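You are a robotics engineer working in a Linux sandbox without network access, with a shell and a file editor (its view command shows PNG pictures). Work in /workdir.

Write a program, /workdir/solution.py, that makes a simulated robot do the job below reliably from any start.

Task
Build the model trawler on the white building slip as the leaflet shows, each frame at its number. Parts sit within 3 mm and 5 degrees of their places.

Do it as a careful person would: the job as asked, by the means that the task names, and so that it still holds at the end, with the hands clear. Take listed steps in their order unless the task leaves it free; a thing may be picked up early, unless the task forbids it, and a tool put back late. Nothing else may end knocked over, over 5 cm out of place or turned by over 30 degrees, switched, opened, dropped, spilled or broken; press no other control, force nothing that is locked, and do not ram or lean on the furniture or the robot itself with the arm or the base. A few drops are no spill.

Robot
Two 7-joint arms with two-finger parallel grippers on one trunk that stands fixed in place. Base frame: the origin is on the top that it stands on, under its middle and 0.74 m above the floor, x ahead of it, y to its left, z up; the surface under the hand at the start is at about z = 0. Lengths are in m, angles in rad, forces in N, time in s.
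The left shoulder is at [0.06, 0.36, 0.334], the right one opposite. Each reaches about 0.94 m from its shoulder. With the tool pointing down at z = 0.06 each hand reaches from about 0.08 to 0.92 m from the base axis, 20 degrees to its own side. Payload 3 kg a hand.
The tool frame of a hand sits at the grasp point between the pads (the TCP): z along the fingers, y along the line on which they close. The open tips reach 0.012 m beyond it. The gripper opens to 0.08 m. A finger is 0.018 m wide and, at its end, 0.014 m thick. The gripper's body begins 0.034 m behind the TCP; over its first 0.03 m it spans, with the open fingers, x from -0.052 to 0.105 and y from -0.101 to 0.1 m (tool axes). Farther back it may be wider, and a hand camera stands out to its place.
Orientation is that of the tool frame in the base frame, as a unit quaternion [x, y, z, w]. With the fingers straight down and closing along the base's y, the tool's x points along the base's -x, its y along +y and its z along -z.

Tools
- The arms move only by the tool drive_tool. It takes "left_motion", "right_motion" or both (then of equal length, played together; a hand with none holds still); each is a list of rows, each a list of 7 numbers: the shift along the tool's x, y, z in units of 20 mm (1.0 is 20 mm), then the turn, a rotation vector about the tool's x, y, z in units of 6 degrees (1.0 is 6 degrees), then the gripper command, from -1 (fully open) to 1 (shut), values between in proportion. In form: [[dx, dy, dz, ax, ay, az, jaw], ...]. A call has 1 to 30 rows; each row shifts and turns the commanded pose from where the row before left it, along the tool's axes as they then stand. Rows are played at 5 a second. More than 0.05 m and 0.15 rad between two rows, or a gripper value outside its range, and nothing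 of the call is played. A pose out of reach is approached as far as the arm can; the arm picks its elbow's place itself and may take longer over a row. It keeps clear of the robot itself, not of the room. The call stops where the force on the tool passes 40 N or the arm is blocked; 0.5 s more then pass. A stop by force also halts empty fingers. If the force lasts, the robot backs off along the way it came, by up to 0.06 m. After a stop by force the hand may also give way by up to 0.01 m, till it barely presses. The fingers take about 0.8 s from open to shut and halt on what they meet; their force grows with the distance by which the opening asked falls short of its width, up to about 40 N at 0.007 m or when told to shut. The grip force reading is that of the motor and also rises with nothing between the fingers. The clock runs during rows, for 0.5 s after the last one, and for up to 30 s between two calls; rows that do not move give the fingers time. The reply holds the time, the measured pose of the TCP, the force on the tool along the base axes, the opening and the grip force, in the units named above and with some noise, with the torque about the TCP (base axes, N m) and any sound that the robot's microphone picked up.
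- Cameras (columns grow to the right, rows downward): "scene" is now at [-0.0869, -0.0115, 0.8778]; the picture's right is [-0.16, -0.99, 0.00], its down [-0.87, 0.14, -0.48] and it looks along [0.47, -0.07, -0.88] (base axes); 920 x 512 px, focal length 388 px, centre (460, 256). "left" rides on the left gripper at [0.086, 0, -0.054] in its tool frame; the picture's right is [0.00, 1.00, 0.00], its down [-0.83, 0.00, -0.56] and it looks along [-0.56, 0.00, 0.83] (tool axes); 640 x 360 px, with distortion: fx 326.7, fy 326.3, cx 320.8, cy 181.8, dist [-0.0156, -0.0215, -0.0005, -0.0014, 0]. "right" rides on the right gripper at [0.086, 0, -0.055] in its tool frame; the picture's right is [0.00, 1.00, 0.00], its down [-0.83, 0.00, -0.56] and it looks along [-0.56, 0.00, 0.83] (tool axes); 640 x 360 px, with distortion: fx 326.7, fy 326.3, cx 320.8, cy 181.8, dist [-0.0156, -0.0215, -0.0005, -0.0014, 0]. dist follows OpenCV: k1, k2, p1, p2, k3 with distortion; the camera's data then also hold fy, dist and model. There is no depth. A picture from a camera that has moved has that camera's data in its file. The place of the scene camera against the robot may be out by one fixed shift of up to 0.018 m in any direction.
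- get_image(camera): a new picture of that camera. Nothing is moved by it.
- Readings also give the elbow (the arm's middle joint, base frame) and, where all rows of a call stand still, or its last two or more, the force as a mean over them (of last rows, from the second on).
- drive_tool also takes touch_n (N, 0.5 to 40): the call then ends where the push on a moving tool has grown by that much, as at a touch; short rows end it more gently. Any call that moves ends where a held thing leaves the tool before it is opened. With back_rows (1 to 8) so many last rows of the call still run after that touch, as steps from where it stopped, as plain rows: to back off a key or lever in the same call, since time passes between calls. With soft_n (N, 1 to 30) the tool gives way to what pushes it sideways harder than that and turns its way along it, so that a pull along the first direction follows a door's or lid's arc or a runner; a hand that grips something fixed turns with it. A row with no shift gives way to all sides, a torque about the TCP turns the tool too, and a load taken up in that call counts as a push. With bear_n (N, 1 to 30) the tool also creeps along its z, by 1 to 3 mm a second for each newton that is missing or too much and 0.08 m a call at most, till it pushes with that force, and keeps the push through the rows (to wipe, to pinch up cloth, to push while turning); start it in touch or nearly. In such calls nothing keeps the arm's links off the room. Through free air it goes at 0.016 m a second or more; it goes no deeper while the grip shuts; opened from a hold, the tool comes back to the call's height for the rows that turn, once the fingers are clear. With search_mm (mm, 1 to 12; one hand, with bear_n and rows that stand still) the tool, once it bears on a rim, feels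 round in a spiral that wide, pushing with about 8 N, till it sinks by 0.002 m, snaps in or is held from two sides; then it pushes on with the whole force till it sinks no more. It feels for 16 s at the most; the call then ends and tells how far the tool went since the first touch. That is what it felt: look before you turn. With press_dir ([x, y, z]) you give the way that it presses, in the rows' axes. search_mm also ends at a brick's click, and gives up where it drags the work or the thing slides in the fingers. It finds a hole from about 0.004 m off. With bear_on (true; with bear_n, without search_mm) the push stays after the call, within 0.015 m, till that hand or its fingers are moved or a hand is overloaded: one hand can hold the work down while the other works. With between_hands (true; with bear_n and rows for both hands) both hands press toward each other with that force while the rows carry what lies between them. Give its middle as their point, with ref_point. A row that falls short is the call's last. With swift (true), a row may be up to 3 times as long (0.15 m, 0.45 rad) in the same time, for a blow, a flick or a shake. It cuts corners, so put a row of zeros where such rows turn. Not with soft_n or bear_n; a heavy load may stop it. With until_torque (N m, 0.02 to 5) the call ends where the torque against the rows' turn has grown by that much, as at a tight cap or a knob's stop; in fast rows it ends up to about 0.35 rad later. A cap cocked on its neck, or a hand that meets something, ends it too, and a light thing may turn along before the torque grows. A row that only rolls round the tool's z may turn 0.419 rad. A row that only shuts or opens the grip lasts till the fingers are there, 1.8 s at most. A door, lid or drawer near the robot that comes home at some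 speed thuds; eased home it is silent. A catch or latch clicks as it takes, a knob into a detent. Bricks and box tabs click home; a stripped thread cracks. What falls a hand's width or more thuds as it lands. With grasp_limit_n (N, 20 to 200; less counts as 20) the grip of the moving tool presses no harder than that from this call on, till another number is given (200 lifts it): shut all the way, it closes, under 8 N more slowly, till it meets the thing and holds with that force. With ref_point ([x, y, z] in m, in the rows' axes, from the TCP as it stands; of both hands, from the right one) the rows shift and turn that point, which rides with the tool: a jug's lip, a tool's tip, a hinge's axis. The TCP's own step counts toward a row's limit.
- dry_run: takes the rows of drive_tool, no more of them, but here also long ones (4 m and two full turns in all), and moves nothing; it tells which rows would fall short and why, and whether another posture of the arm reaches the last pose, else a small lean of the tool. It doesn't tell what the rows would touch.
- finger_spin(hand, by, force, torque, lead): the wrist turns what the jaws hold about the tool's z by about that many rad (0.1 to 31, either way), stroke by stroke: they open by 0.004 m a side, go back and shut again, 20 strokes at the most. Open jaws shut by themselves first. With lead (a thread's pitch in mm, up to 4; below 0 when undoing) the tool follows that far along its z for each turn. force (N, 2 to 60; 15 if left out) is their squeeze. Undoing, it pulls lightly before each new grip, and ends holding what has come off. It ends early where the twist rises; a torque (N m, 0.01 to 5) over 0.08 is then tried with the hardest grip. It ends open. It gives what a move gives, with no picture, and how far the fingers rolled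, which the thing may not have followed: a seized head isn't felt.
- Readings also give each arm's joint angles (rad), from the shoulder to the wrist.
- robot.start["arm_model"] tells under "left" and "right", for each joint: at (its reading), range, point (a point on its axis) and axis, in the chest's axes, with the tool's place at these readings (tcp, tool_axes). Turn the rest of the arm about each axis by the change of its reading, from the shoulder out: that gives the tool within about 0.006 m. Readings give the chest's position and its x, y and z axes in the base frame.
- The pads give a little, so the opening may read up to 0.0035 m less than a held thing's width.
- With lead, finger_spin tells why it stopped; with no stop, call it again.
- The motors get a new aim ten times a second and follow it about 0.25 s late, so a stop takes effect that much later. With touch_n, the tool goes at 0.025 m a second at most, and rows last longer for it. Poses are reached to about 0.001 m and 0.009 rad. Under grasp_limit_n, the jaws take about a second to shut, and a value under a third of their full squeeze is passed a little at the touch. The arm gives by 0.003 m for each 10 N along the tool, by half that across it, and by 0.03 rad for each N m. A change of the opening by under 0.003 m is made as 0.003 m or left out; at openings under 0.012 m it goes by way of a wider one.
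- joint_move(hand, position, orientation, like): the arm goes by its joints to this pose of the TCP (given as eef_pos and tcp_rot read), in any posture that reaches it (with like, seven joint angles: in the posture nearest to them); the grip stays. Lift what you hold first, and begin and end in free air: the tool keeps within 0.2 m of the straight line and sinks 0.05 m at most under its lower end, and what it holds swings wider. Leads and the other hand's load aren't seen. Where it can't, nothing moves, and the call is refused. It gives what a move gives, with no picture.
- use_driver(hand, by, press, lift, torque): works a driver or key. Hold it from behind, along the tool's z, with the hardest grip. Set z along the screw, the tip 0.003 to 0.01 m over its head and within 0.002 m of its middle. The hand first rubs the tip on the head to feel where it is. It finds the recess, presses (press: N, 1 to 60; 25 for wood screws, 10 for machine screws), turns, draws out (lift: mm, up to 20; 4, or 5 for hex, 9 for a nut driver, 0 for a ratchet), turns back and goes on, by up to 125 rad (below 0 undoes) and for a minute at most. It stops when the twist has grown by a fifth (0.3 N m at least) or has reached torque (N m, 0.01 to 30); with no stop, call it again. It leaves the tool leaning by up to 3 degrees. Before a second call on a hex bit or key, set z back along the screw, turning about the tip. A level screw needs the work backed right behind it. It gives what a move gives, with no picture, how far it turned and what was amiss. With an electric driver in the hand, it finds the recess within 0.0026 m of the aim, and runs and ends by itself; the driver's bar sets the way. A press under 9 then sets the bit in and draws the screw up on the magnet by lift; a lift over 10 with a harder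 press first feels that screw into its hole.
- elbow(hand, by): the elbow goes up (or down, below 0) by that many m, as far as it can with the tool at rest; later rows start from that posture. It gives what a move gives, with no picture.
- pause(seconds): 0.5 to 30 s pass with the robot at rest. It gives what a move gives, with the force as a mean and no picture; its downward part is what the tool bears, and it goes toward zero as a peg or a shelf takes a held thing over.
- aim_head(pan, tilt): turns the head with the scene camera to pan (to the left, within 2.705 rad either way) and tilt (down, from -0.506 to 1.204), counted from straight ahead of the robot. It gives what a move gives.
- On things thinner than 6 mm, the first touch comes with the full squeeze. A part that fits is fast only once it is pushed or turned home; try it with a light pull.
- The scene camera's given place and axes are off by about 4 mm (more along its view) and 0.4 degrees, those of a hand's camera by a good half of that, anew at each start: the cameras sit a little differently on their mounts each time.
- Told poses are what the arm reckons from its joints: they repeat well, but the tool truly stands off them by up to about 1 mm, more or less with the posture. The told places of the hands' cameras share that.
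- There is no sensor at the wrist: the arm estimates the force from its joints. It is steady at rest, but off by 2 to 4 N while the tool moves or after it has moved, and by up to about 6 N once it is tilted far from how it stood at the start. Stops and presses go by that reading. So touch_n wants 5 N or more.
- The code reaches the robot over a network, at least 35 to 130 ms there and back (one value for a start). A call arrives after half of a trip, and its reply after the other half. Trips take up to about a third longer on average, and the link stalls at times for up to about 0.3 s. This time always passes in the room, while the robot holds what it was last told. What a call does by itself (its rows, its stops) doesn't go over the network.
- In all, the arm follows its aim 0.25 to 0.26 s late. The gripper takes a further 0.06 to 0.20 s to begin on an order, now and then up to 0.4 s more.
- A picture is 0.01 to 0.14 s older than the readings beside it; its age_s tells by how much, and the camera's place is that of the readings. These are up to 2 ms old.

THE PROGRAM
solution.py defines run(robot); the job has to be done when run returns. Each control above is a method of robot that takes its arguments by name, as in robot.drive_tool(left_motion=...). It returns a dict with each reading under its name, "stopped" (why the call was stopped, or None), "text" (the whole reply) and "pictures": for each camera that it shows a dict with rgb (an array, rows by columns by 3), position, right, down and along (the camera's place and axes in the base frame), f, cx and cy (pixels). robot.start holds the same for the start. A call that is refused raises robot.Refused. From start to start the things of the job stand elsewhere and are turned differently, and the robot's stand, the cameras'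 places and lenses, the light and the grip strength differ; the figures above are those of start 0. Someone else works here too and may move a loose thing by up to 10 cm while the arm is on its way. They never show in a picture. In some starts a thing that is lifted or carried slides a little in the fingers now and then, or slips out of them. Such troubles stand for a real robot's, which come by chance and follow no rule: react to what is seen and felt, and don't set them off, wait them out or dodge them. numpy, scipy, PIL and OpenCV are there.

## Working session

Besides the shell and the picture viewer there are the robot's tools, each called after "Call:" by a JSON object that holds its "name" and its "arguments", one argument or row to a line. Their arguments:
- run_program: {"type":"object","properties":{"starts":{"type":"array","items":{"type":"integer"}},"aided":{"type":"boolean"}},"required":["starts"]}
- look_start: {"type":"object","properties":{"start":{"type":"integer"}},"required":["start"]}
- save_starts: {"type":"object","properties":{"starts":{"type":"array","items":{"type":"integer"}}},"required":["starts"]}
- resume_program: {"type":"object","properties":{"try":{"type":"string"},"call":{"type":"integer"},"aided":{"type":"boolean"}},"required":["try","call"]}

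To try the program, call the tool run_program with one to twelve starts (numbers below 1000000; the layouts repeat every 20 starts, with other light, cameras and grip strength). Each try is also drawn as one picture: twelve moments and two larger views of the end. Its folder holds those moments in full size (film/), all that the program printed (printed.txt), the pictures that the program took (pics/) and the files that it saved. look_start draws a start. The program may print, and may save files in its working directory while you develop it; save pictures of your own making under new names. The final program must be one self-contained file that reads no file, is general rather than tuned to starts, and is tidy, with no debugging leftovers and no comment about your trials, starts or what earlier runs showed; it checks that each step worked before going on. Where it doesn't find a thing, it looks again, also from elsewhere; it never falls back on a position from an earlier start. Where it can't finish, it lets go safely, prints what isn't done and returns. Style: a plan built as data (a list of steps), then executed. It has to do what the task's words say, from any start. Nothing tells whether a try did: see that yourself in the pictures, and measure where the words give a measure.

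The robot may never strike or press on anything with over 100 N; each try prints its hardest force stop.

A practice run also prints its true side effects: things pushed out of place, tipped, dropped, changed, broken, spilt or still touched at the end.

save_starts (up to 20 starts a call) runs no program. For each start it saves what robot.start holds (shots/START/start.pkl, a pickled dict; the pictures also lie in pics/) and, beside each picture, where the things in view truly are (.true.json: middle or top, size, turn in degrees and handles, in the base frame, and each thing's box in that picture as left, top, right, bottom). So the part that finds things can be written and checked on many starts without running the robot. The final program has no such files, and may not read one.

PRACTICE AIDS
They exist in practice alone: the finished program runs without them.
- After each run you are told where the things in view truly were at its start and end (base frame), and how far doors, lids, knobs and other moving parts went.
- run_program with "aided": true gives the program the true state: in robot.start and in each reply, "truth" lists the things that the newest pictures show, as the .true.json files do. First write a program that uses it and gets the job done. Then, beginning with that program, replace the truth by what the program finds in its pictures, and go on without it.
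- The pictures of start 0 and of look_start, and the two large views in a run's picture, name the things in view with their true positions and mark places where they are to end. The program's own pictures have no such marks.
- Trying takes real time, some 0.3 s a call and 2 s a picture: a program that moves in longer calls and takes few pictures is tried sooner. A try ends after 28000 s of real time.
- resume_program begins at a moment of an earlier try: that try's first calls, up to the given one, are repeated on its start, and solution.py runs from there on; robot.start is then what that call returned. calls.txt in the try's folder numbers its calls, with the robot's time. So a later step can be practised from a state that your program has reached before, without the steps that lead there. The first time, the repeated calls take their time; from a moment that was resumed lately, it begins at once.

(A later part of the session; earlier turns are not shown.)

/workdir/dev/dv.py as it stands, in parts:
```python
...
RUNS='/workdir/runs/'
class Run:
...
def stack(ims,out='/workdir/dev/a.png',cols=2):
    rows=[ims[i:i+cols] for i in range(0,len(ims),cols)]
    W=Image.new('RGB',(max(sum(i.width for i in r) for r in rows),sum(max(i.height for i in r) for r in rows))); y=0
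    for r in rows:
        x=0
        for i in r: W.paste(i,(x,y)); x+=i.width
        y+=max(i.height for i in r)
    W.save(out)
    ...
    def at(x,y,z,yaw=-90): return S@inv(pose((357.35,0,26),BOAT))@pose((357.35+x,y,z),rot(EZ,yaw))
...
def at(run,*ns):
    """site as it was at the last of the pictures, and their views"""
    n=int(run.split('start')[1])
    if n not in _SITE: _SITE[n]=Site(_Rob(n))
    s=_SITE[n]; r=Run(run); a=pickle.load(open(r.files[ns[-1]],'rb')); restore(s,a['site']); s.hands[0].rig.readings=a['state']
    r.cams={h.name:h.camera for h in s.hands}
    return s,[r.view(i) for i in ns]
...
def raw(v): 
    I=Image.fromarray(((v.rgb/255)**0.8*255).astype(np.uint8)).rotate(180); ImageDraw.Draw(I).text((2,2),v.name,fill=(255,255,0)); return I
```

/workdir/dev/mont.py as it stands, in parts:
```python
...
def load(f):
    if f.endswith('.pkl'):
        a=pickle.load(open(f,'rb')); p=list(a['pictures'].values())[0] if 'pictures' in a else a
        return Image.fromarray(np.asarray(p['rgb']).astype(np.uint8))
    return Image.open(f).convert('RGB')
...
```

Call:
{"name": "run_program", "arguments": {
  "starts": [20,26,27,28,29,30,31,32,34,38,39,24],
  "aided": true
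}}

```text
start 20: the program ran to its end; ended at 495 s after 285 calls; force stops 0; side effects: none; picture: runs/015_start20/film.png
truly, at the start (base frame, m): plywood keel middle [0.269, -0.017, 0.044], turned -90.0 degrees; hull frame middle [0.357, 0.26, 0.042], turned 0.0 degrees; hull frame middle [0.297, -0.28, 0.038], turned 0.0 degrees; hull frame middle [0.477, 0.26, 0.036], turned 0.0 degrees; hull frame middle [0.417, -0.28, 0.036], turned 0.0 degrees; hull frame middle [0.297, 0.26, 0.036], turned 0.0 degrees; hull frame middle [0.357, -0.28, 0.036], turned 0.0 degrees; hull frame middle [0.417, 0.26, 0.037], turned 0.0 degrees; brown stringer middle [0.217, 0.125, 0.02], turned -90.0 degrees; brown stringer middle [0.217, -0.145, 0.02], turned -90.0 degrees; aft deck middle [0.475, 0.09, 0.031], turned -90.0 degrees; fore deck middle [0.475, -0.109, 0.02], turned -90.0 degrees; trawler wheelhouse middle [0.555, -0.274, 0.025], turned 135.0 degrees; trawler mast middle [0.487, -0.325, 0.055], turned -90.0 degrees; leaflet middle [0.644, -0.002, 0.133], turned -89.0 degrees; building slip middle [0.357, 0.0, 0.023], turned -90.0 degrees
truly, at the end (base frame, m): plywood keel middle [0.357, -0.017, 0.06], turned -90.0 degrees; hull frame middle [0.357, 0.11, 0.068], turned -89.0 degrees; hull frame middle [0.357, 0.071, 0.064], turned -90.0 degrees; hull frame middle [0.357, 0.031, 0.062], turned 90.0 degrees; hull frame middle [0.357, -0.009, 0.062], turned -90.0 degrees; hull frame middle [0.357, -0.049, 0.062], turned -89.0 degrees; hull frame middle [0.357, -0.089, 0.062], turned -89.0 degrees; hull frame middle [0.357, -0.129, 0.063], turned 90.0 degrees; brown stringer middle [0.378, 0.01, 0.081], turned -90.0 degrees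; aft deck middle [0.358, 0.068, 0.107], turned -90.0 degrees; fore deck middle [0.357, -0.094, 0.096], turned -90.0 degrees; trawler wheelhouse middle [0.358, 0.05, 0.123], turned -90.0 degrees; trawler mast middle [0.358, -0.113, 0.134], turned 46.0 degrees
The trawler is built.

start 26: the program ran to its end; ended at 216 s after 108 calls; force stops 0; side effects: none; picture: runs/015_start26/film.png
truly, at the start (base frame, m): plywood keel middle [0.269, 0.082, 0.044], turned -90.0 degrees; hull frame middle [0.357, 0.36, 0.042], turned 0.0 degrees; hull frame middle [0.297, -0.18, 0.038], turned 0.0 degrees; hull frame middle [0.477, 0.36, 0.036], turned 0.0 degrees; hull frame middle [0.417, -0.18, 0.036], turned 0.0 degrees; hull frame middle [0.297, 0.36, 0.036], turned 0.0 degrees; hull frame middle [0.357, -0.18, 0.036], turned 0.0 degrees; hull frame middle [0.417, 0.36, 0.037], turned 0.0 degrees; brown stringer middle [0.217, 0.225, 0.02], turned -90.0 degrees; brown stringer middle [0.217, -0.045, 0.02], turned -90.0 degrees; aft deck middle [0.475, 0.19, 0.031], turned -90.0 degrees; fore deck middle [0.475, -0.009, 0.02], turned -90.0 degrees; trawler wheelhouse middle [0.466, -0.309, 0.025], turned 140.0 degrees; trawler mast middle [0.487, -0.225, 0.055], turned -90.0 degrees; leaflet middle [0.642, 0.09, 0.133], turned -90.0 degrees; building slip middle [0.357, 0.1, 0.023], turned -90.0 degrees
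truly, at the end (base frame, m): plywood keel middle [0.357, 0.082, 0.06], turned -90.0 degrees; hull frame middle [0.389, 0.31, 0.012], turned -130.0 degrees; hull frame middle [0.297, -0.18, 0.038], turned 0.0 degrees; hull frame middle [0.477, 0.36, 0.036], turned 0.0 degrees; hull frame middle [0.417, -0.18, 0.036], turned 0.0 degrees; hull frame middle [0.297, 0.36, 0.036], turned 0.0 degrees; hull frame middle [0.357, -0.18, 0.036], turned 0.0 degrees; hull frame middle [0.417, 0.36, 0.037], turned 0.0 degrees; brown stringer middle [0.217, 0.225, 0.02], turned -90.0 degrees; brown stringer middle [0.217, -0.045, 0.02], turned -90.0 degrees; aft deck middle [0.475, 0.19, 0.031], turned -90.0 degrees; fore deck middle [0.475, -0.009, 0.02], turned -90.0 degrees; trawler wheelhouse middle [0.466, -0.309, 0.025], turned 140.0 degrees; trawler mast middle [0.487, -0.225, 0.055], turned -90.0 degrees
seat the frame 1: the frame 1 slipped out of the fingers
seat the frame 1: no hand can get at the frame 1
seat the frame 1: no hand can get at the frame 1
seat the frame 1: no hand can get at the frame 1
seat the frame 1: no hand can get at the frame 1
seat the frame 1: no hand can get at the frame 1
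seat the frame 1: no hand can get at the frame 1
Not done: seat the frame 1; seat the frame 2; seat the frame 3; seat the frame 4; seat the frame 5; seat the frame 6; seat the frame 7; seat the port stringer; seat the starboard stringer; seat the aft deck; seat the fore deck; seat the wheelhouse; seat the mast; inspect the boat

start 27: the program ran to its end; ended at 535 s after 302 calls; force stops 0; side effects: none; picture: runs/015_start27/film.png
truly, at the start (base frame, m): plywood keel middle [0.269, 0.082, 0.044], turned -90.0 degrees; hull frame middle [0.357, 0.36, 0.042], turned 0.0 degrees; hull frame middle [0.297, -0.18, 0.038], turned 0.0 degrees; hull frame middle [0.477, 0.36, 0.036], turned 0.0 degrees; hull frame middle [0.417, -0.18, 0.036], turned 0.0 degrees; hull frame middle [0.297, 0.36, 0.036], turned 0.0 degrees; hull frame middle [0.357, -0.18, 0.036], turned 0.0 degrees; hull frame middle [0.417, 0.36, 0.037], turned 0.0 degrees; brown stringer middle [0.217, 0.225, 0.02], turned -90.0 degrees; brown stringer middle [0.217, -0.045, 0.02], turned -90.0 degrees; aft deck middle [0.475, 0.19, 0.031], turned -90.0 degrees; fore deck middle [0.475, -0.009, 0.02], turned -90.0 degrees; trawler wheelhouse middle [0.474, -0.275, 0.029], turned 158.0 degrees; trawler mast middle [0.487, -0.225, 0.055], turned -90.0 degrees; leaflet middle [0.642, 0.09, 0.133], turned -90.0 degrees; building slip middle [0.357, 0.1, 0.023], turned -90.0 degrees
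truly, at the end (base frame, m): plywood keel middle [0.357, 0.083, 0.06], turned -90.0 degrees; hull frame middle [0.357, 0.21, 0.068], turned -90.0 degrees; hull frame middle [0.357, 0.17, 0.064], turned 90.0 degrees; hull frame middle [0.357, 0.131, 0.062], turned -90.0 degrees; hull frame middle [0.357, 0.091, 0.062], turned -90.0 degrees; hull frame middle [0.357, 0.051, 0.062], turned -90.0 degrees; hull frame middle [0.357, 0.01, 0.062], turned -90.0 degrees; hull frame middle [0.357, -0.03, 0.063], turned 90.0 degrees; aft deck middle [0.357, 0.168, 0.107], turned -90.0 degrees; fore deck middle [0.357, 0.006, 0.096], turned -90.0 degrees; trawler wheelhouse middle [0.357, 0.15, 0.123], turned -90.0 degrees; trawler mast middle [0.356, -0.012, 0.134], turned 45.0 degrees
The trawler is built.

start 28: the program ran to its end; ended at 532 s after 319 calls; force stops 0; side effects: none; picture: runs/015_start28/film.png
truly, at the start (base frame, m): plywood keel middle [0.269, -0.018, 0.044], turned -90.0 degrees; hull frame middle [0.357, 0.26, 0.042], turned 0.0 degrees; hull frame middle [0.297, -0.28, 0.038], turned 0.0 degrees; hull frame middle [0.477, 0.26, 0.036], turned 0.0 degrees; hull frame middle [0.417, -0.28, 0.036], turned 0.0 degrees; hull frame middle [0.297, 0.26, 0.036], turned 0.0 degrees; hull frame middle [0.357, -0.28, 0.036], turned 0.0 degrees; hull frame middle [0.417, 0.26, 0.037], turned 0.0 degrees; brown stringer middle [0.217, 0.125, 0.02], turned -90.0 degrees; brown stringer middle [0.217, -0.145, 0.02], turned -90.0 degrees; aft deck middle [0.475, 0.09, 0.031], turned -90.0 degrees; fore deck middle [0.475, -0.109, 0.02], turned -90.0 degrees; trawler wheelhouse middle [0.461, -0.262, 0.029], turned -112.0 degrees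; trawler mast middle [0.487, -0.325, 0.055], turned -90.0 degrees; leaflet middle [0.642, -0.01, 0.133], turned -90.0 degrees; building slip middle [0.357, 0.0, 0.023], turned -90.0 degrees
truly, at the end (base frame, m): plywood keel middle [0.357, -0.017, 0.06], turned -90.0 degrees; hull frame middle [0.356, 0.111, 0.068], turned 90.0 degrees; hull frame middle [0.356, 0.07, 0.064], turned -90.0 degrees; hull frame middle [0.356, 0.03, 0.062], turned -90.0 degrees; hull frame middle [0.356, -0.01, 0.062], turned -90.0 degrees; hull frame middle [0.356, -0.05, 0.062], turned 90.0 degrees; aft deck middle [0.356, 0.068, 0.107], turned -90.0 degrees; fore deck middle [0.356, -0.094, 0.096], turned -90.0 degrees; trawler wheelhouse middle [0.356, 0.05, 0.123], turned -90.0 degrees; trawler mast middle [0.356, -0.112, 0.134], turned -6.0 degrees
inspect the boat: the hull was leaning
inspect the boat: the hull was leaning
The trawler is built.

start 29: the program ran to its end; ended at 520 s after 288 calls; force stops 0; side effects: none; picture: runs/015_start29/film.png
truly, at the start (base frame, m): plywood keel middle [0.269, 0.083, 0.044], turned -90.0 degrees; hull frame middle [0.357, 0.36, 0.042], turned 0.0 degrees; hull frame middle [0.297, -0.18, 0.038], turned 0.0 degrees; hull frame middle [0.477, 0.36, 0.036], turned 0.0 degrees; hull frame middle [0.417, -0.18, 0.036], turned 0.0 degrees; hull frame middle [0.297, 0.36, 0.036], turned 0.0 degrees; hull frame middle [0.357, -0.18, 0.036], turned 0.0 degrees; hull frame middle [0.417, 0.36, 0.037], turned 0.0 degrees; brown stringer middle [0.217, 0.225, 0.02], turned -90.0 degrees; brown stringer middle [0.217, -0.045, 0.02], turned -90.0 degrees; aft deck middle [0.475, 0.19, 0.031], turned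 -90.0 degrees; fore deck middle [0.475, -0.009, 0.02], turned -90.0 degrees; trawler wheelhouse middle [0.366, -0.275, 0.029], turned -169.0 degrees; trawler mast middle [0.487, -0.225, 0.055], turned -90.0 degrees; leaflet middle [0.646, 0.074, 0.133], turned -90.0 degrees; building slip middle [0.357, 0.1, 0.023], turned -90.0 degrees
truly, at the end (base frame, m): plywood keel middle [0.357, 0.083, 0.06], turned -90.0 degrees; hull frame middle [0.356, 0.21, 0.068], turned -90.0 degrees; hull frame middle [0.356, 0.17, 0.064], turned 90.0 degrees; hull frame middle [0.356, 0.13, 0.062], turned -90.0 degrees; hull frame middle [0.356, 0.09, 0.062], turned 90.0 degrees; hull frame middle [0.356, 0.05, 0.062], turned 90.0 degrees; hull frame middle [0.356, 0.011, 0.062], turned 90.0 degrees; hull frame middle [0.356, -0.03, 0.063], turned 90.0 degrees; brown stringer middle [0.377, 0.11, 0.081], turned -90.0 degrees; aft deck middle [0.356, 0.168, 0.107], turned -90.0 degrees; fore deck middle [0.356, 0.006, 0.096], turned -90.0 degrees; trawler wheelhouse middle [0.356, 0.15, 0.123], turned -90.0 degrees; trawler mast middle [0.356, -0.013, 0.134], turned -150.0 degrees
The trawler is built.

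start 30: the program ran to its end; ended at 685 s after 344 calls; force stops 0; side effects: none; picture: runs/015_start30/film.png
truly, at the start (base frame, m): plywood keel middle [0.269, 0.082, 0.044], turned -90.0 degrees; hull frame middle [0.357, 0.36, 0.042], turned 0.0 degrees; hull frame middle [0.297, -0.18, 0.038], turned 0.0 degrees; hull frame middle [0.477, 0.36, 0.036], turned 0.0 degrees; hull frame middle [0.417, -0.18, 0.036], turned 0.0 degrees; hull frame middle [0.297, 0.36, 0.036], turned 0.0 degrees; hull frame middle [0.357, -0.18, 0.036], turned 0.0 degrees; hull frame middle [0.417, 0.36, 0.037], turned 0.0 degrees; brown stringer middle [0.217, 0.225, 0.02], turned -90.0 degrees; brown stringer middle [0.217, -0.045, 0.02], turned -90.0 degrees; aft deck middle [0.475, 0.19, 0.031], turned -90.0 degrees; fore deck middle [0.475, -0.009, 0.02], turned -90.0 degrees; trawler wheelhouse middle [0.48, -0.272, 0.029], turned 151.0 degrees; trawler mast middle [0.487, -0.225, 0.055], turned -90.0 degrees; leaflet middle [0.642, 0.09, 0.133], turned -90.0 degrees; building slip middle [0.357, 0.1, 0.023], turned -90.0 degrees
truly, at the end (base frame, m): plywood keel middle [0.356, 0.085, 0.06], turned -90.0 degrees; hull frame middle [0.355, 0.132, 0.062], turned 90.0 degrees; hull frame middle [0.356, 0.092, 0.062], turned 90.0 degrees; hull frame middle [0.356, 0.052, 0.062], turned 90.0 degrees; hull frame middle [0.356, 0.012, 0.062], turned 90.0 degrees; hull frame middle [0.356, -0.028, 0.063], turned 90.0 degrees; brown stringer middle [0.377, 0.112, 0.081], turned -90.0 degrees; brown stringer middle [0.334, 0.113, 0.081], turned -90.0 degrees; aft deck middle [0.355, 0.169, 0.107], turned -90.0 degrees; fore deck middle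 [0.356, 0.008, 0.096], turned -90.0 degrees; trawler wheelhouse middle [0.355, 0.152, 0.123], turned -90.0 degrees; trawler mast middle [0.356, -0.01, 0.134], turned 138.0 degrees
seat the frame 3: the frame 3 cannot be seated as it is held
The trawler is built.

start 31: the program ran to its end; ended at 550 s after 292 calls; force stops 0; side effects: none; picture: runs/015_start31/film.png
truly, at the start (base frame, m): plywood keel middle [0.269, 0.082, 0.044], turned -90.0 degrees; hull frame middle [0.357, 0.36, 0.042], turned 0.0 degrees; hull frame middle [0.297, -0.18, 0.038], turned 0.0 degrees; hull frame middle [0.477, 0.36, 0.036], turned 0.0 degrees; hull frame middle [0.417, -0.18, 0.036], turned 0.0 degrees; hull frame middle [0.297, 0.36, 0.036], turned 0.0 degrees; hull frame middle [0.357, -0.18, 0.036], turned 0.0 degrees; hull frame middle [0.417, 0.36, 0.037], turned 0.0 degrees; brown stringer middle [0.217, 0.225, 0.02], turned -90.0 degrees; aft deck middle [0.475, 0.19, 0.031], turned -90.0 degrees; fore deck middle [0.475, -0.009, 0.02], turned -90.0 degrees; trawler wheelhouse middle [0.51, -0.305, 0.025], turned -107.0 degrees; trawler mast middle [0.487, -0.225, 0.055], turned -90.0 degrees; leaflet middle [0.649, 0.097, 0.133], turned -90.0 degrees; building slip middle [0.357, 0.1, 0.023], turned -90.0 degrees; trawler kit board middle [0.357, 0.09, 0.025], turned -90.0 degrees
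truly, at the end (base frame, m): plywood keel middle [0.357, 0.083, 0.06], turned -90.0 degrees; hull frame middle [0.357, 0.21, 0.068], turned -90.0 degrees; hull frame middle [0.356, 0.17, 0.064], turned 90.0 degrees; hull frame middle [0.356, 0.13, 0.062], turned -90.0 degrees; hull frame middle [0.356, 0.09, 0.062], turned -90.0 degrees; hull frame middle [0.356, 0.051, 0.062], turned -90.0 degrees; hull frame middle [0.356, 0.01, 0.062], turned -90.0 degrees; hull frame middle [0.356, -0.03, 0.063], turned 90.0 degrees; brown stringer middle [0.377, 0.109, 0.081], turned -90.0 degrees; aft deck middle [0.356, 0.168, 0.107], turned -90.0 degrees; fore deck middle [0.356, 0.006, 0.096], turned -90.0 degrees; trawler wheelhouse middle [0.357, 0.15, 0.123], turned -90.0 degrees; trawler mast middle [0.356, -0.012, 0.134], turned -58.0 degrees
The trawler is built.

start 32: the program ran to its end; ended at 493 s after 273 calls; force stops 0; side effects: none; picture: runs/015_start32/film.png
truly, at the start (base frame, m): plywood keel middle [0.269, -0.017, 0.044], turned -90.0 degrees; hull frame middle [0.357, 0.26, 0.042], turned 0.0 degrees; hull frame middle [0.297, -0.28, 0.038], turned 0.0 degrees; hull frame middle [0.477, 0.26, 0.036], turned 0.0 degrees; hull frame middle [0.417, -0.28, 0.036], turned 0.0 degrees; hull frame middle [0.297, 0.26, 0.036], turned 0.0 degrees; hull frame middle [0.357, -0.28, 0.036], turned 0.0 degrees; hull frame middle [0.417, 0.26, 0.037], turned 0.0 degrees; brown stringer middle [0.217, 0.125, 0.02], turned -90.0 degrees; brown stringer middle [0.217, -0.145, 0.02], turned -90.0 degrees; aft deck middle [0.475, 0.09, 0.031], turned -90.0 degrees; fore deck middle [0.475, -0.109, 0.02], turned -90.0 degrees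; trawler wheelhouse middle [0.535, -0.348, 0.029], turned -2.0 degrees; trawler mast middle [0.487, -0.325, 0.055], turned -90.0 degrees; leaflet middle [0.642, -0.01, 0.133], turned -90.0 degrees; building slip middle [0.357, 0.0, 0.023], turned -90.0 degrees
truly, at the end (base frame, m): plywood keel middle [0.356, -0.017, 0.06], turned -90.0 degrees; hull frame middle [0.356, 0.11, 0.068], turned -90.0 degrees; hull frame middle [0.356, 0.071, 0.064], turned 90.0 degrees; hull frame middle [0.356, 0.031, 0.062], turned -90.0 degrees; hull frame middle [0.356, -0.009, 0.062], turned -90.0 degrees; hull frame middle [0.356, -0.05, 0.062], turned -89.0 degrees; hull frame middle [0.356, -0.089, 0.062], turned -90.0 degrees; aft deck middle [0.356, 0.068, 0.107], turned -90.0 degrees; fore deck middle [0.356, -0.094, 0.096], turned -90.0 degrees; trawler wheelhouse middle [0.356, 0.05, 0.123], turned -90.0 degrees; trawler mast middle [0.356, -0.113, 0.134], turned 74.0 degrees
The trawler is built.

start 34: the program ran to its end; ended at 522 s after 285 calls; force stops 0; side effects: none; picture: runs/015_start34/film.png
truly, at the start (base frame, m): plywood keel middle [0.269, 0.032, 0.044], turned -90.0 degrees; hull frame middle [0.357, 0.31, 0.042], turned 0.0 degrees; hull frame middle [0.297, -0.23, 0.038], turned 0.0 degrees; hull frame middle [0.477, 0.31, 0.036], turned 0.0 degrees; hull frame middle [0.417, -0.23, 0.036], turned 0.0 degrees; hull frame middle [0.297, 0.31, 0.036], turned 0.0 degrees; hull frame middle [0.357, -0.23, 0.036], turned 0.0 degrees; hull frame middle [0.417, 0.31, 0.037], turned 0.0 degrees; brown stringer middle [0.217, 0.175, 0.02], turned -90.0 degrees; brown stringer middle [0.217, -0.095, 0.02], turned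 -90.0 degrees; aft deck middle [0.475, 0.14, 0.031], turned -90.0 degrees; fore deck middle [0.475, -0.059, 0.02], turned -90.0 degrees; trawler wheelhouse middle [0.556, -0.238, 0.025], turned 54.0 degrees; trawler mast middle [0.487, -0.275, 0.055], turned -90.0 degrees; leaflet middle [0.645, 0.048, 0.133], turned -91.0 degrees; building slip middle [0.357, 0.05, 0.023], turned -90.0 degrees
truly, at the end (base frame, m): plywood keel middle [0.357, 0.033, 0.06], turned -90.0 degrees; hull frame middle [0.357, 0.081, 0.062], turned -90.0 degrees; hull frame middle [0.357, 0.041, 0.062], turned 90.0 degrees; hull frame middle [0.357, 0.0, 0.062], turned 90.0 degrees; hull frame middle [0.357, -0.039, 0.062], turned -90.0 degrees; brown stringer middle [0.378, 0.06, 0.081], turned -90.0 degrees; aft deck middle [0.357, 0.117, 0.107], turned -90.0 degrees; fore deck middle [0.356, -0.044, 0.096], turned -90.0 degrees; trawler wheelhouse middle [0.357, 0.1, 0.123], turned -90.0 degrees; trawler mast middle [0.356, -0.063, 0.134], turned -160.0 degrees
The trawler is built.

start 38: the program ran to its end; ended at 565 s after 322 calls; force stops 0; side effects: none; picture: runs/015_start38/film.png
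truly, at the start (base frame, m): plywood keel middle [0.269, -0.018, 0.044], turned -90.0 degrees; hull frame middle [0.357, 0.26, 0.042], turned 0.0 degrees; hull frame middle [0.297, -0.28, 0.038], turned 0.0 degrees; hull frame middle [0.477, 0.26, 0.036], turned 0.0 degrees; hull frame middle [0.417, -0.28, 0.036], turned 0.0 degrees; hull frame middle [0.297, 0.26, 0.036], turned 0.0 degrees; hull frame middle [0.357, -0.28, 0.036], turned 0.0 degrees; hull frame middle [0.417, 0.26, 0.037], turned 0.0 degrees; brown stringer middle [0.217, 0.125, 0.02], turned -90.0 degrees; brown stringer middle [0.217, -0.145, 0.02], turned -90.0 degrees; aft deck middle [0.475, 0.09, 0.031], turned -90.0 degrees; fore deck middle [0.475, -0.109, 0.02], turned -90.0 degrees; trawler wheelhouse middle [0.536, -0.257, 0.029], turned 93.0 degrees; trawler mast middle [0.487, -0.325, 0.055], turned -90.0 degrees; leaflet middle [0.642, -0.01, 0.133], turned -90.0 degrees; building slip middle [0.357, 0.0, 0.023], turned -90.0 degrees
truly, at the end (base frame, m): plywood keel middle [0.357, -0.017, 0.06], turned -90.0 degrees; hull frame middle [0.357, 0.03, 0.062], turned -90.0 degrees; hull frame middle [0.357, -0.01, 0.062], turned 90.0 degrees; hull frame middle [0.357, -0.05, 0.062], turned 90.0 degrees; hull frame middle [0.356, -0.09, 0.062], turned 90.0 degrees; aft deck middle [0.357, 0.068, 0.107], turned -90.0 degrees; fore deck middle [0.356, -0.094, 0.096], turned -90.0 degrees; trawler wheelhouse middle [0.357, 0.05, 0.123], turned -90.0 degrees; trawler mast middle [0.356, -0.113, 0.134], turned -144.0 degrees
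seat the keel: the keel slipped out of the fingers
seat the wheelhouse: the wheelhouse has to be laid down and taken anew
The trawler is built.

start 39: the program ran to its end; ended at 568 s after 328 calls; force stops 0; side effects: none; picture: runs/015_start39/film.png
truly, at the start (base frame, m): plywood keel middle [0.269, -0.117, 0.044], turned -90.0 degrees; hull frame middle [0.357, 0.16, 0.042], turned 0.0 degrees; hull frame middle [0.297, -0.38, 0.038], turned 0.0 degrees; hull frame middle [0.477, 0.16, 0.036], turned 0.0 degrees; hull frame middle [0.417, -0.38, 0.036], turned 0.0 degrees; hull frame middle [0.297, 0.16, 0.036], turned 0.0 degrees; hull frame middle [0.357, -0.38, 0.036], turned 0.0 degrees; hull frame middle [0.417, 0.16, 0.037], turned 0.0 degrees; brown stringer middle [0.217, 0.025, 0.02], turned -90.0 degrees; brown stringer middle [0.217, -0.245, 0.02], turned -90.0 degrees; aft deck middle [0.475, -0.01, 0.031], turned -90.0 degrees; fore deck middle [0.475, -0.209, 0.02], turned -90.0 degrees; trawler wheelhouse middle [0.405, -0.488, 0.029], turned 103.0 degrees; trawler mast middle [0.487, -0.425, 0.055], turned -90.0 degrees; leaflet middle [0.645, -0.146, 0.133], turned -89.0 degrees; building slip middle [0.357, -0.1, 0.023], turned -90.0 degrees
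truly, at the end (base frame, m): plywood keel middle [0.357, -0.117, 0.06], turned -90.0 degrees; hull frame middle [0.356, 0.01, 0.068], turned 90.0 degrees; hull frame middle [0.356, -0.03, 0.064], turned 89.0 degrees; hull frame middle [0.356, -0.07, 0.062], turned 90.0 degrees; hull frame middle [0.356, -0.11, 0.062], turned -90.0 degrees; hull frame middle [0.356, -0.149, 0.062], turned -90.0 degrees; hull frame middle [0.356, -0.19, 0.062], turned 90.0 degrees; aft deck middle [0.356, -0.032, 0.107], turned -90.0 degrees; fore deck middle [0.356, -0.194, 0.096], turned -90.0 degrees; trawler wheelhouse middle [0.356, -0.05, 0.123], turned -90.0 degrees; trawler mast middle [0.355, -0.212, 0.134], turned -62.0 degrees
seat the frame 4: the frame 4 slipped out of the fingers
seat the frame 4: no hand can get at the frame 4
The trawler is built.

start 24: the program ran to its end; ended at 557 s after 300 calls; force stops 0; side effects: none; picture: runs/015_start24/film.png
truly, at the start (base frame, m): plywood keel middle [0.269, 0.083, 0.044], turned -90.0 degrees; hull frame middle [0.357, 0.36, 0.042], turned 0.0 degrees; hull frame middle [0.297, -0.18, 0.038], turned 0.0 degrees; hull frame middle [0.477, 0.36, 0.036], turned 0.0 degrees; hull frame middle [0.417, -0.18, 0.036], turned 0.0 degrees; hull frame middle [0.297, 0.36, 0.036], turned 0.0 degrees; hull frame middle [0.357, -0.18, 0.036], turned 0.0 degrees; hull frame middle [0.417, 0.36, 0.037], turned 0.0 degrees; brown stringer middle [0.217, 0.225, 0.02], turned -90.0 degrees; brown stringer middle [0.217, -0.045, 0.02], turned -90.0 degrees; aft deck middle [0.475, 0.19, 0.031], turned -90.0 degrees; fore deck middle [0.475, -0.009, 0.02], turned -90.0 degrees; trawler wheelhouse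 middle [0.38, -0.303, 0.026], turned 115.0 degrees; trawler mast middle [0.487, -0.225, 0.055], turned -90.0 degrees; leaflet middle [0.642, 0.09, 0.133], turned -90.0 degrees; building slip middle [0.357, 0.1, 0.023], turned -90.0 degrees
truly, at the end (base frame, m): plywood keel middle [0.357, 0.083, 0.06], turned -90.0 degrees; hull frame middle [0.357, 0.21, 0.068], turned -90.0 degrees; hull frame middle [0.357, 0.17, 0.064], turned 90.0 degrees; hull frame middle [0.357, 0.13, 0.062], turned -90.0 degrees; hull frame middle [0.357, 0.09, 0.062], turned -90.0 degrees; hull frame middle [0.357, 0.05, 0.062], turned -90.0 degrees; hull frame middle [0.357, 0.01, 0.062], turned 90.0 degrees; hull frame middle [0.357, -0.03, 0.063], turned -90.0 degrees; brown stringer middle [0.378, 0.11, 0.081], turned -90.0 degrees; brown stringer middle [0.336, 0.11, 0.081], turned -90.0 degrees; aft deck middle [0.356, 0.167, 0.107], turned -90.0 degrees; fore deck middle [0.357, 0.005, 0.096], turned -90.0 degrees; trawler wheelhouse middle [0.356, 0.15, 0.123], turned -90.0 degrees; trawler mast middle [0.357, -0.013, 0.134], turned 160.0 degrees
inspect the boat: the hull was leaning
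The trawler is built.
```

```bash
cd /workdir/dev; python3 lg.py 015 | grep -v "take the hands away: >>set_down" | cut -c1-520
```

```text
== 015_start20
#78 frame 3: L hull?23(0.47, 0.87) T0 
#240 wheelhouse: R T6 T6 T1 hull?55(0.45, 0.75) 
#263 mast: R hull?58(0.45, 0.58) 
== 015_start24
#114 frame 5: R hull?29(0.39, 0.92) T24 S. 
#271 inspect the boat: >>right_hull !!#288/61 the hull was leaning 
== 015_start26
#48 frame 1: R !!#56/16 the frame 1 slipped out of the fingers !!#66/20 no hand can get at the frame 1 !!#74/24 no hand can get at the frame 1 !!#82/28 no hand can get at the frame 1 !!#90/32 no hand can get at the frame 1 !!#98/36 no hand can get at the frame 1 !!#106/40 no hand can get at the frame 1 
== 015_start27
#268 mast: R SUSP57(0.39>0.65 [0.5 -0.2 -7.6] -1.42deg) >>inspect_load MEAST59(0.38>0.66 [0.6 -0.5 -8.0] -0.71deg) 
== 015_start28
#215 fore deck: R SUSP51(0.33>0.59 [-0.1 0.5 -4.9] -0.23deg) >>inspect_load MEAST53(0.36>0.62 [0.1 0.5 -4.5] -0.44deg) 
#252 mast: R SUSP60(0.45>0.56 [-0.7 0.8 -2.0] -2.8deg) >>inspect_load MEAST62(0.56>0.54 [-0.5 0.3 0.1] -0.58deg) 
#272 inspect the boat: >>right_hull !!#289/67 the hull was leaning >>right_hull !!#308/72 the hull was leaning 
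== 015_start29
#29 keel: R keel?13(0.53, 1.0) 
#164 port stringer: L SUSP38(0.75>0.84 [0.6 0.4 -4.5] 4.29deg) >>inspect_load MEAST40(0.76>0.79 [0.2 -0.6 0.3] 0.2deg) 
#214 aft deck: R T4 hull?52(0.47, 0.8) 
== 015_start30
#87 frame 3: L SUSP23(0.14>0.17 [-0.6 1.4 0.5] 2.27deg) >>inspect_load MEASF25(0.17>0.21 [-4.1 0.5 1.9] 12.26deg>0.27 [-15.4 -0.0 16.7] 54.23deg) T13 T68 S. T44 S. T44 S. INSERT=no >>inspect_load MEAST29(0.26>0.36 [9.7 0.1 -7.6] -13.97deg>0.75 [31.4 0.2 -2.0] -60.27deg) PLAN_PUT=no !!#126/29 the frame 3 cannot be seated as it is held PLAN_PUT=no >>hand_over MEAST31(0.84>0.84 [-0.4 0.5 0.1] 0.13deg) T24 S. 
#152 frame 4: R T24 S. hull?36(0.33, 0.66) 
#169 frame 5: R hull?38(0.44, 0.87) T24 S. 
#266 aft deck: R T6 T1 
#302 wheelhouse: R hull?63(0.34, 0.49) T7 hull?64(0.3, 0.5) 
== 015_start31
#114 frame 5: R hull?29(0.46, 0.95) T24 S. 
#267 mast: R hull?57(0.46, 0.62) hull?58(0.47, 0.67) 
== 015_start32
== 015_start34
#82 frame 3: L T24 S. hull?24(0.47, 0.92) 
#118 frame 5: R hull?29(0.39, 0.91) T0 
== 015_start38
#28 keel: R !!#34/13 the keel slipped out of the fingers R T1 
#123 frame 5: R hull?34(0.43, 0.96) T0 
#168 port stringer: R hull?46(0.47, 0.84) 
#246 wheelhouse: R PLAN_PUT=no >>hand_over !!#255/58 the wheelhouse has to be laid down and taken anew >>set_down !!#256/58 joint_move was refused: it found no way there; nothing moved T3 R !!#274/62 joint_move was refused: it found no way there; nothing moved !!#285/63 joint_move was refused: it found no way there; nothing moved T-0 
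#297 mast: R mast?66(0.52, 0.93) 
== 015_start39
#108 frame 4: R !!#119/27 the frame 4 slipped out of the fingers !!#130/31 no hand can get at the frame 4 R T2 PLAN_PUT=no >>hand_over MEAST38(0.40>0.65 [-0.4 0.4 0.1] -2.47deg) 
#217 port stringer: L hull?52(0.47, 0.93) 
```

```bash
cd /workdir/dev; export OMP_NUM_THREADS=1 OPENBLAS_NUM_THREADS=1; for r in 26 38 39; do grep -B4 "slipped out" ../runs/015_start$r/log.txt | sed 's/  */ /g' | cut -c1-170 | grep -v PLAN_PUT; done; grep -A8 "SNAP 22 " ../runs/015_start30/log.txt | sed 's/  */ /g' | cut -c1-150| grep -v PLAN_PUT;  grep -B1 -A1 "refused" ../runs/015_start38/log.txt | sed 's/  */ /g' | cut -c1-170
cat > z1.py <<'EOF'
from dv import *
s,vs=at('015_start26',19,20); ims=[raw(v) for v in vs]
s,vs=at('015_start39',30,31); ims+=[raw(v) for v in vs]
s,vs=at('015_start30',24,25); ims+=[raw(v) for v in vs]
stack(ims)
EOF
python3 z1.py
```

```text
#55 t125 d r [357.3 376.3 106.3] err [-0.3 0.4 -0.9] [-0.3 -0. -0.2] F [-2.5 -0.5 -0.3] w4.0 
#56 t127 j r [375.2 209.9 144. ] err [ -9.3 133.3 -26.4] [ 0.5 -0.5 68.4] F [-0.2 -0.7 1.3] w0.0 : the held thing left the tool; the commanded pose
#56 t127 !!TROUBLE the frame 1 slipped out of the fingers
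#31 t75 FIT keel s0.73 m1.00 n230 d [ 0.1 2.3 0.12 0.01 0.01 -0.64] [269.3 -15.8 43.7] yaw -0.6 tilt 0.0
#32 t78 dT r [269.4 -6.3 58.2] err [0.8 0.2 0.1] [-0.1 -0.1 0.1] F [-0.2 -2.7 1.1] w29.6 
#33 t80 grip (0,) 3.9 29.6 F [ 0.2 -1.6 0.9]
#34 t81 d r [269.4 -6.3 123. ] err [ -0.1 -0.3 -17. ] [-0.2 -0.1 0.1] F [ 0.9 -0.7 -1.1] w0.0 ght hand): the held thing left the tool; the comma
#34 t81 !!TROUBLE the keel slipped out of the fingers
#118 t223 d r [ 416.2 -362.9 117.8] err [-0.2 0.1 -0.7] [-0.1 -0. 0.1] F [-0.7 0.4 -1.3] w3.6 
#119 t225 j r [ 394.3 -236.5 176.8] err [ 22.1 -87.9 -42.5] [ 0.4 -0.1 31.9] F [-2.2 -0.8 -1.2] w0.0 : the held thing left the tool; the commanded pose
#119 t225 !!TROUBLE the frame 4 slipped out of the fingers
#90 t195 SNAP 22 left pick_up TRUE frame 3 d[-0.3 -0.1 -0.2] yaw 0.0 tilt 0 TRUE keel d[ 0.2 -0.2 1. ] yaw -90.0 tilt 0
#90 t195 FIT frame 3 s0.87 m0.99 n188 d [-0.09 -0.22 0.09 0.03 -0.02 -0.33] [477.2 359.9 36.3] yaw -0.3 tilt 0.0
#91 t198 dT l [477.2 376.9 55.3] err [-0.1 -0.4 -0.2] [-0.2 -0.1 0.3] F [-1.4 -1. 0.9] w30.7 
#92 t199 grip (0,) 3.7 26.4 F [-1.5 -1.5 1.1]
#93 t201 d l [477.2 376.9 117.9] err [-0. 0.1 -0.5] [-0.2 -0.1 -0.2] F [-0.7 -2.5 -1.8] w3.7 
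#94 t204 j l [373.5 129.7 148.4] err [-0.6 2. 0.3] [ 1.2 -0. -0.5] F [1.7 8.4 0.3] w11.2 
#95 t204 SNAP 23 left seat TRUE frame 3 d[29.6 8.7 -1.8] yaw -89.0 tilt 65 TRUE keel d[-1.8 -0.2 0. ] yaw -90.0 tilt 4
#256 t461 j r [372.8 16.6 197. ] err [-0.2 0.7 0.1] [-0.2 0.1 -0.1] F [-0.6 -0.9 -0.3] w41.0 
#256 t461 !!TROUBLE joint_move was refused: it found no way there; nothing moved
#257 t462 d r [354.1 92.4 184.2] err [-0.5 0.2 -0.3] [ 0.1 -0.1 0.1] F [-0.6 -2. -0.2] w41.0 
--
#274 t494 j r [257.8 268.5 124.6] err [ 0. 0.1 -0.2] [-0.1 0.2 -0.1] F [-1.1 0.1 1.5] w80.0 
#274 t494 !!TROUBLE joint_move was refused: it found no way there; nothing moved
#275 t495 d r [248.6 274.2 116.8] err [ 0.3 -0.1 0.8] [-0.3 0. -0.2] F [-0.6 0.4 1.7] w80.0 
--
#285 t510 PLAN_PUT 45.5
#285 t510 !!TROUBLE joint_move was refused: it found no way there; nothing moved
#286 t511 d r [206.1 288.5 132.8] err [-0.1 0.5 -0.4] [ 0.2 0.1 -0.1] F [-0.6 -0.3 1.2] w41.0 
```

View /workdir/dev/a.png

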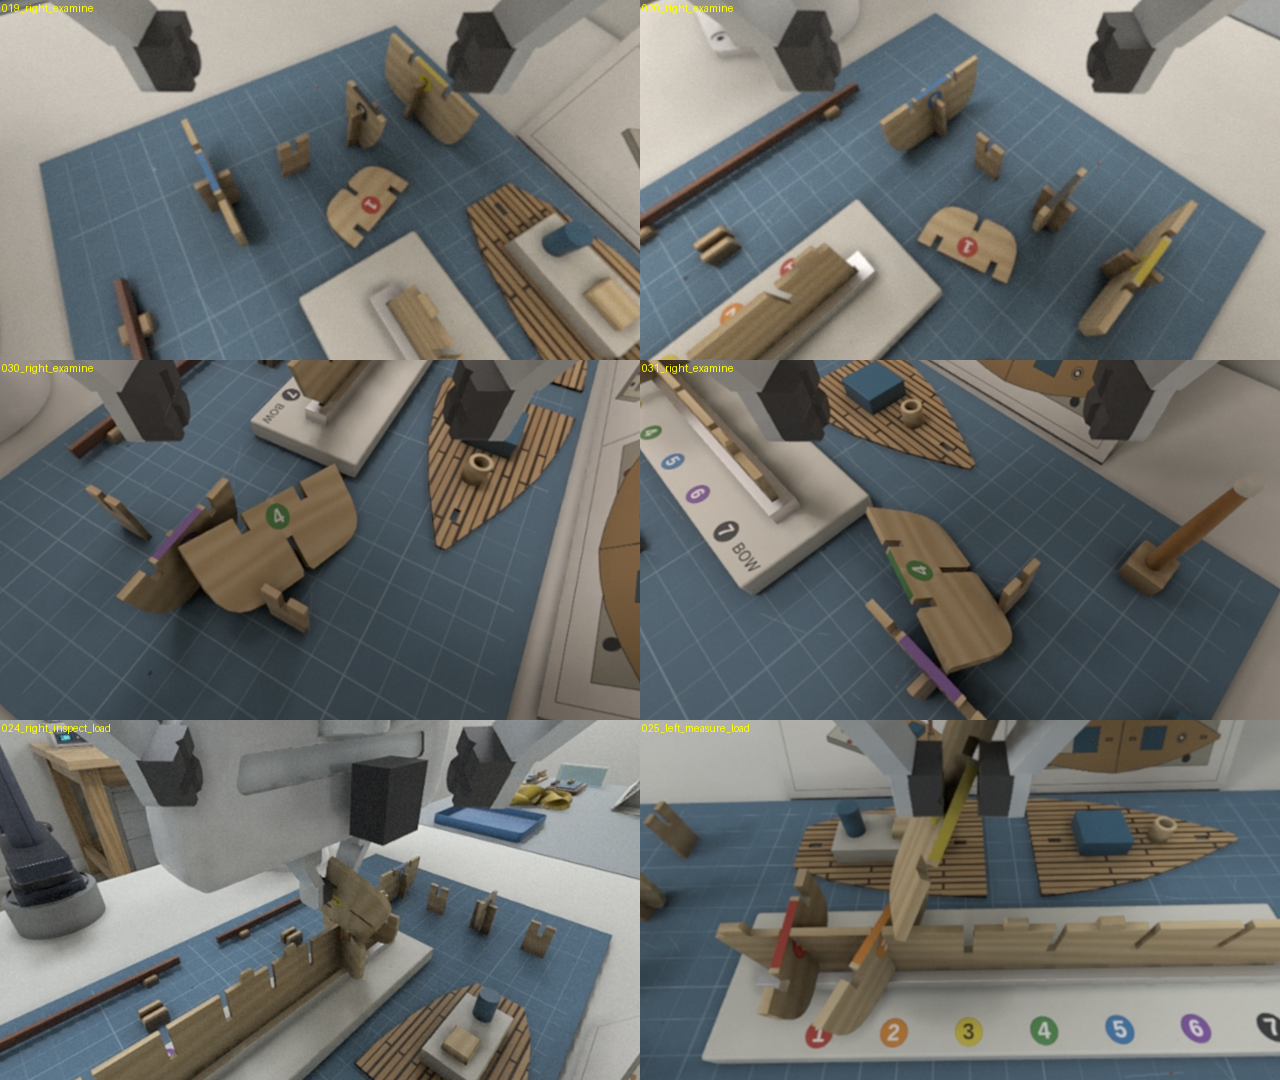

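```bash
cd /workdir/dev; python3 -c "import mujoco" 2>&1 | tail -1; ls ../runs/00[2345]*/ | head -60 | tr '\n' ' '
```

```text
../runs/002_start1/: pics  ../runs/003_start0/: 000_first.pkl 001_leafhi.pkl 002_leafhi.pkl 003_leafhi.pkl 004_leafmid.pkl 005_leafmid.pkl 006_leafmid.pkl 007_leaflo.pkl 008_leaflo.pkl 009_top.pkl 010_sliptop.pkl 011_sliptop.pkl 012_sliptop.pkl 013_keel.pkl 014_keel.pkl 015_keel.pkl 016_aft.pkl 017_fore.pkl 018_frameL.pkl 019_frameL.pkl 020_frameL.pkl 021_frameL.pkl 022_frameR.pkl 023_frameR.pkl 024_frameR.pkl 025_mast.pkl 026_wh.pkl calls.txt film.png printed.txt solution.py  ../runs/004_start0/: 000_left_cal.pkl 001_left_cal.pkl 002_left_cal.pkl 003_left_cal.pkl 004_left_cal.pkl 005_left_cal.pkl 006_left_cal.pkl 007_left_cal.pkl 008_left_cal.pkl 009_left_cal.pkl 010_left_cal.pkl 011_left_cal.pkl 012_left_cal.pkl 013_left_cal.pkl 014_left_cal.pkl 015_left_cal.pkl 016_left_cal.pkl 017_left_back.pkl 018_right_cal.pkl 019_right_cal.pkl 020_right_cal.pkl 021_right_cal.pkl 022_right_cal.pkl 
```

```bash
cd /workdir/dev; cat > z1.py <<'EOF'
from dv import *
ims=[]
for i in (1,3,4,6):
    a=pickle.load(open(glob.glob(RUNS+f'003_start0/{i:03d}*')[0],'rb')); p=list(a['pictures'].values())[0]; ims.append(Image.fromarray(np.asarray(p['rgb'],np.uint8)).rotate(180))
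stack(ims)
EOF
python3 z1.py
```

```text
(no output)
```

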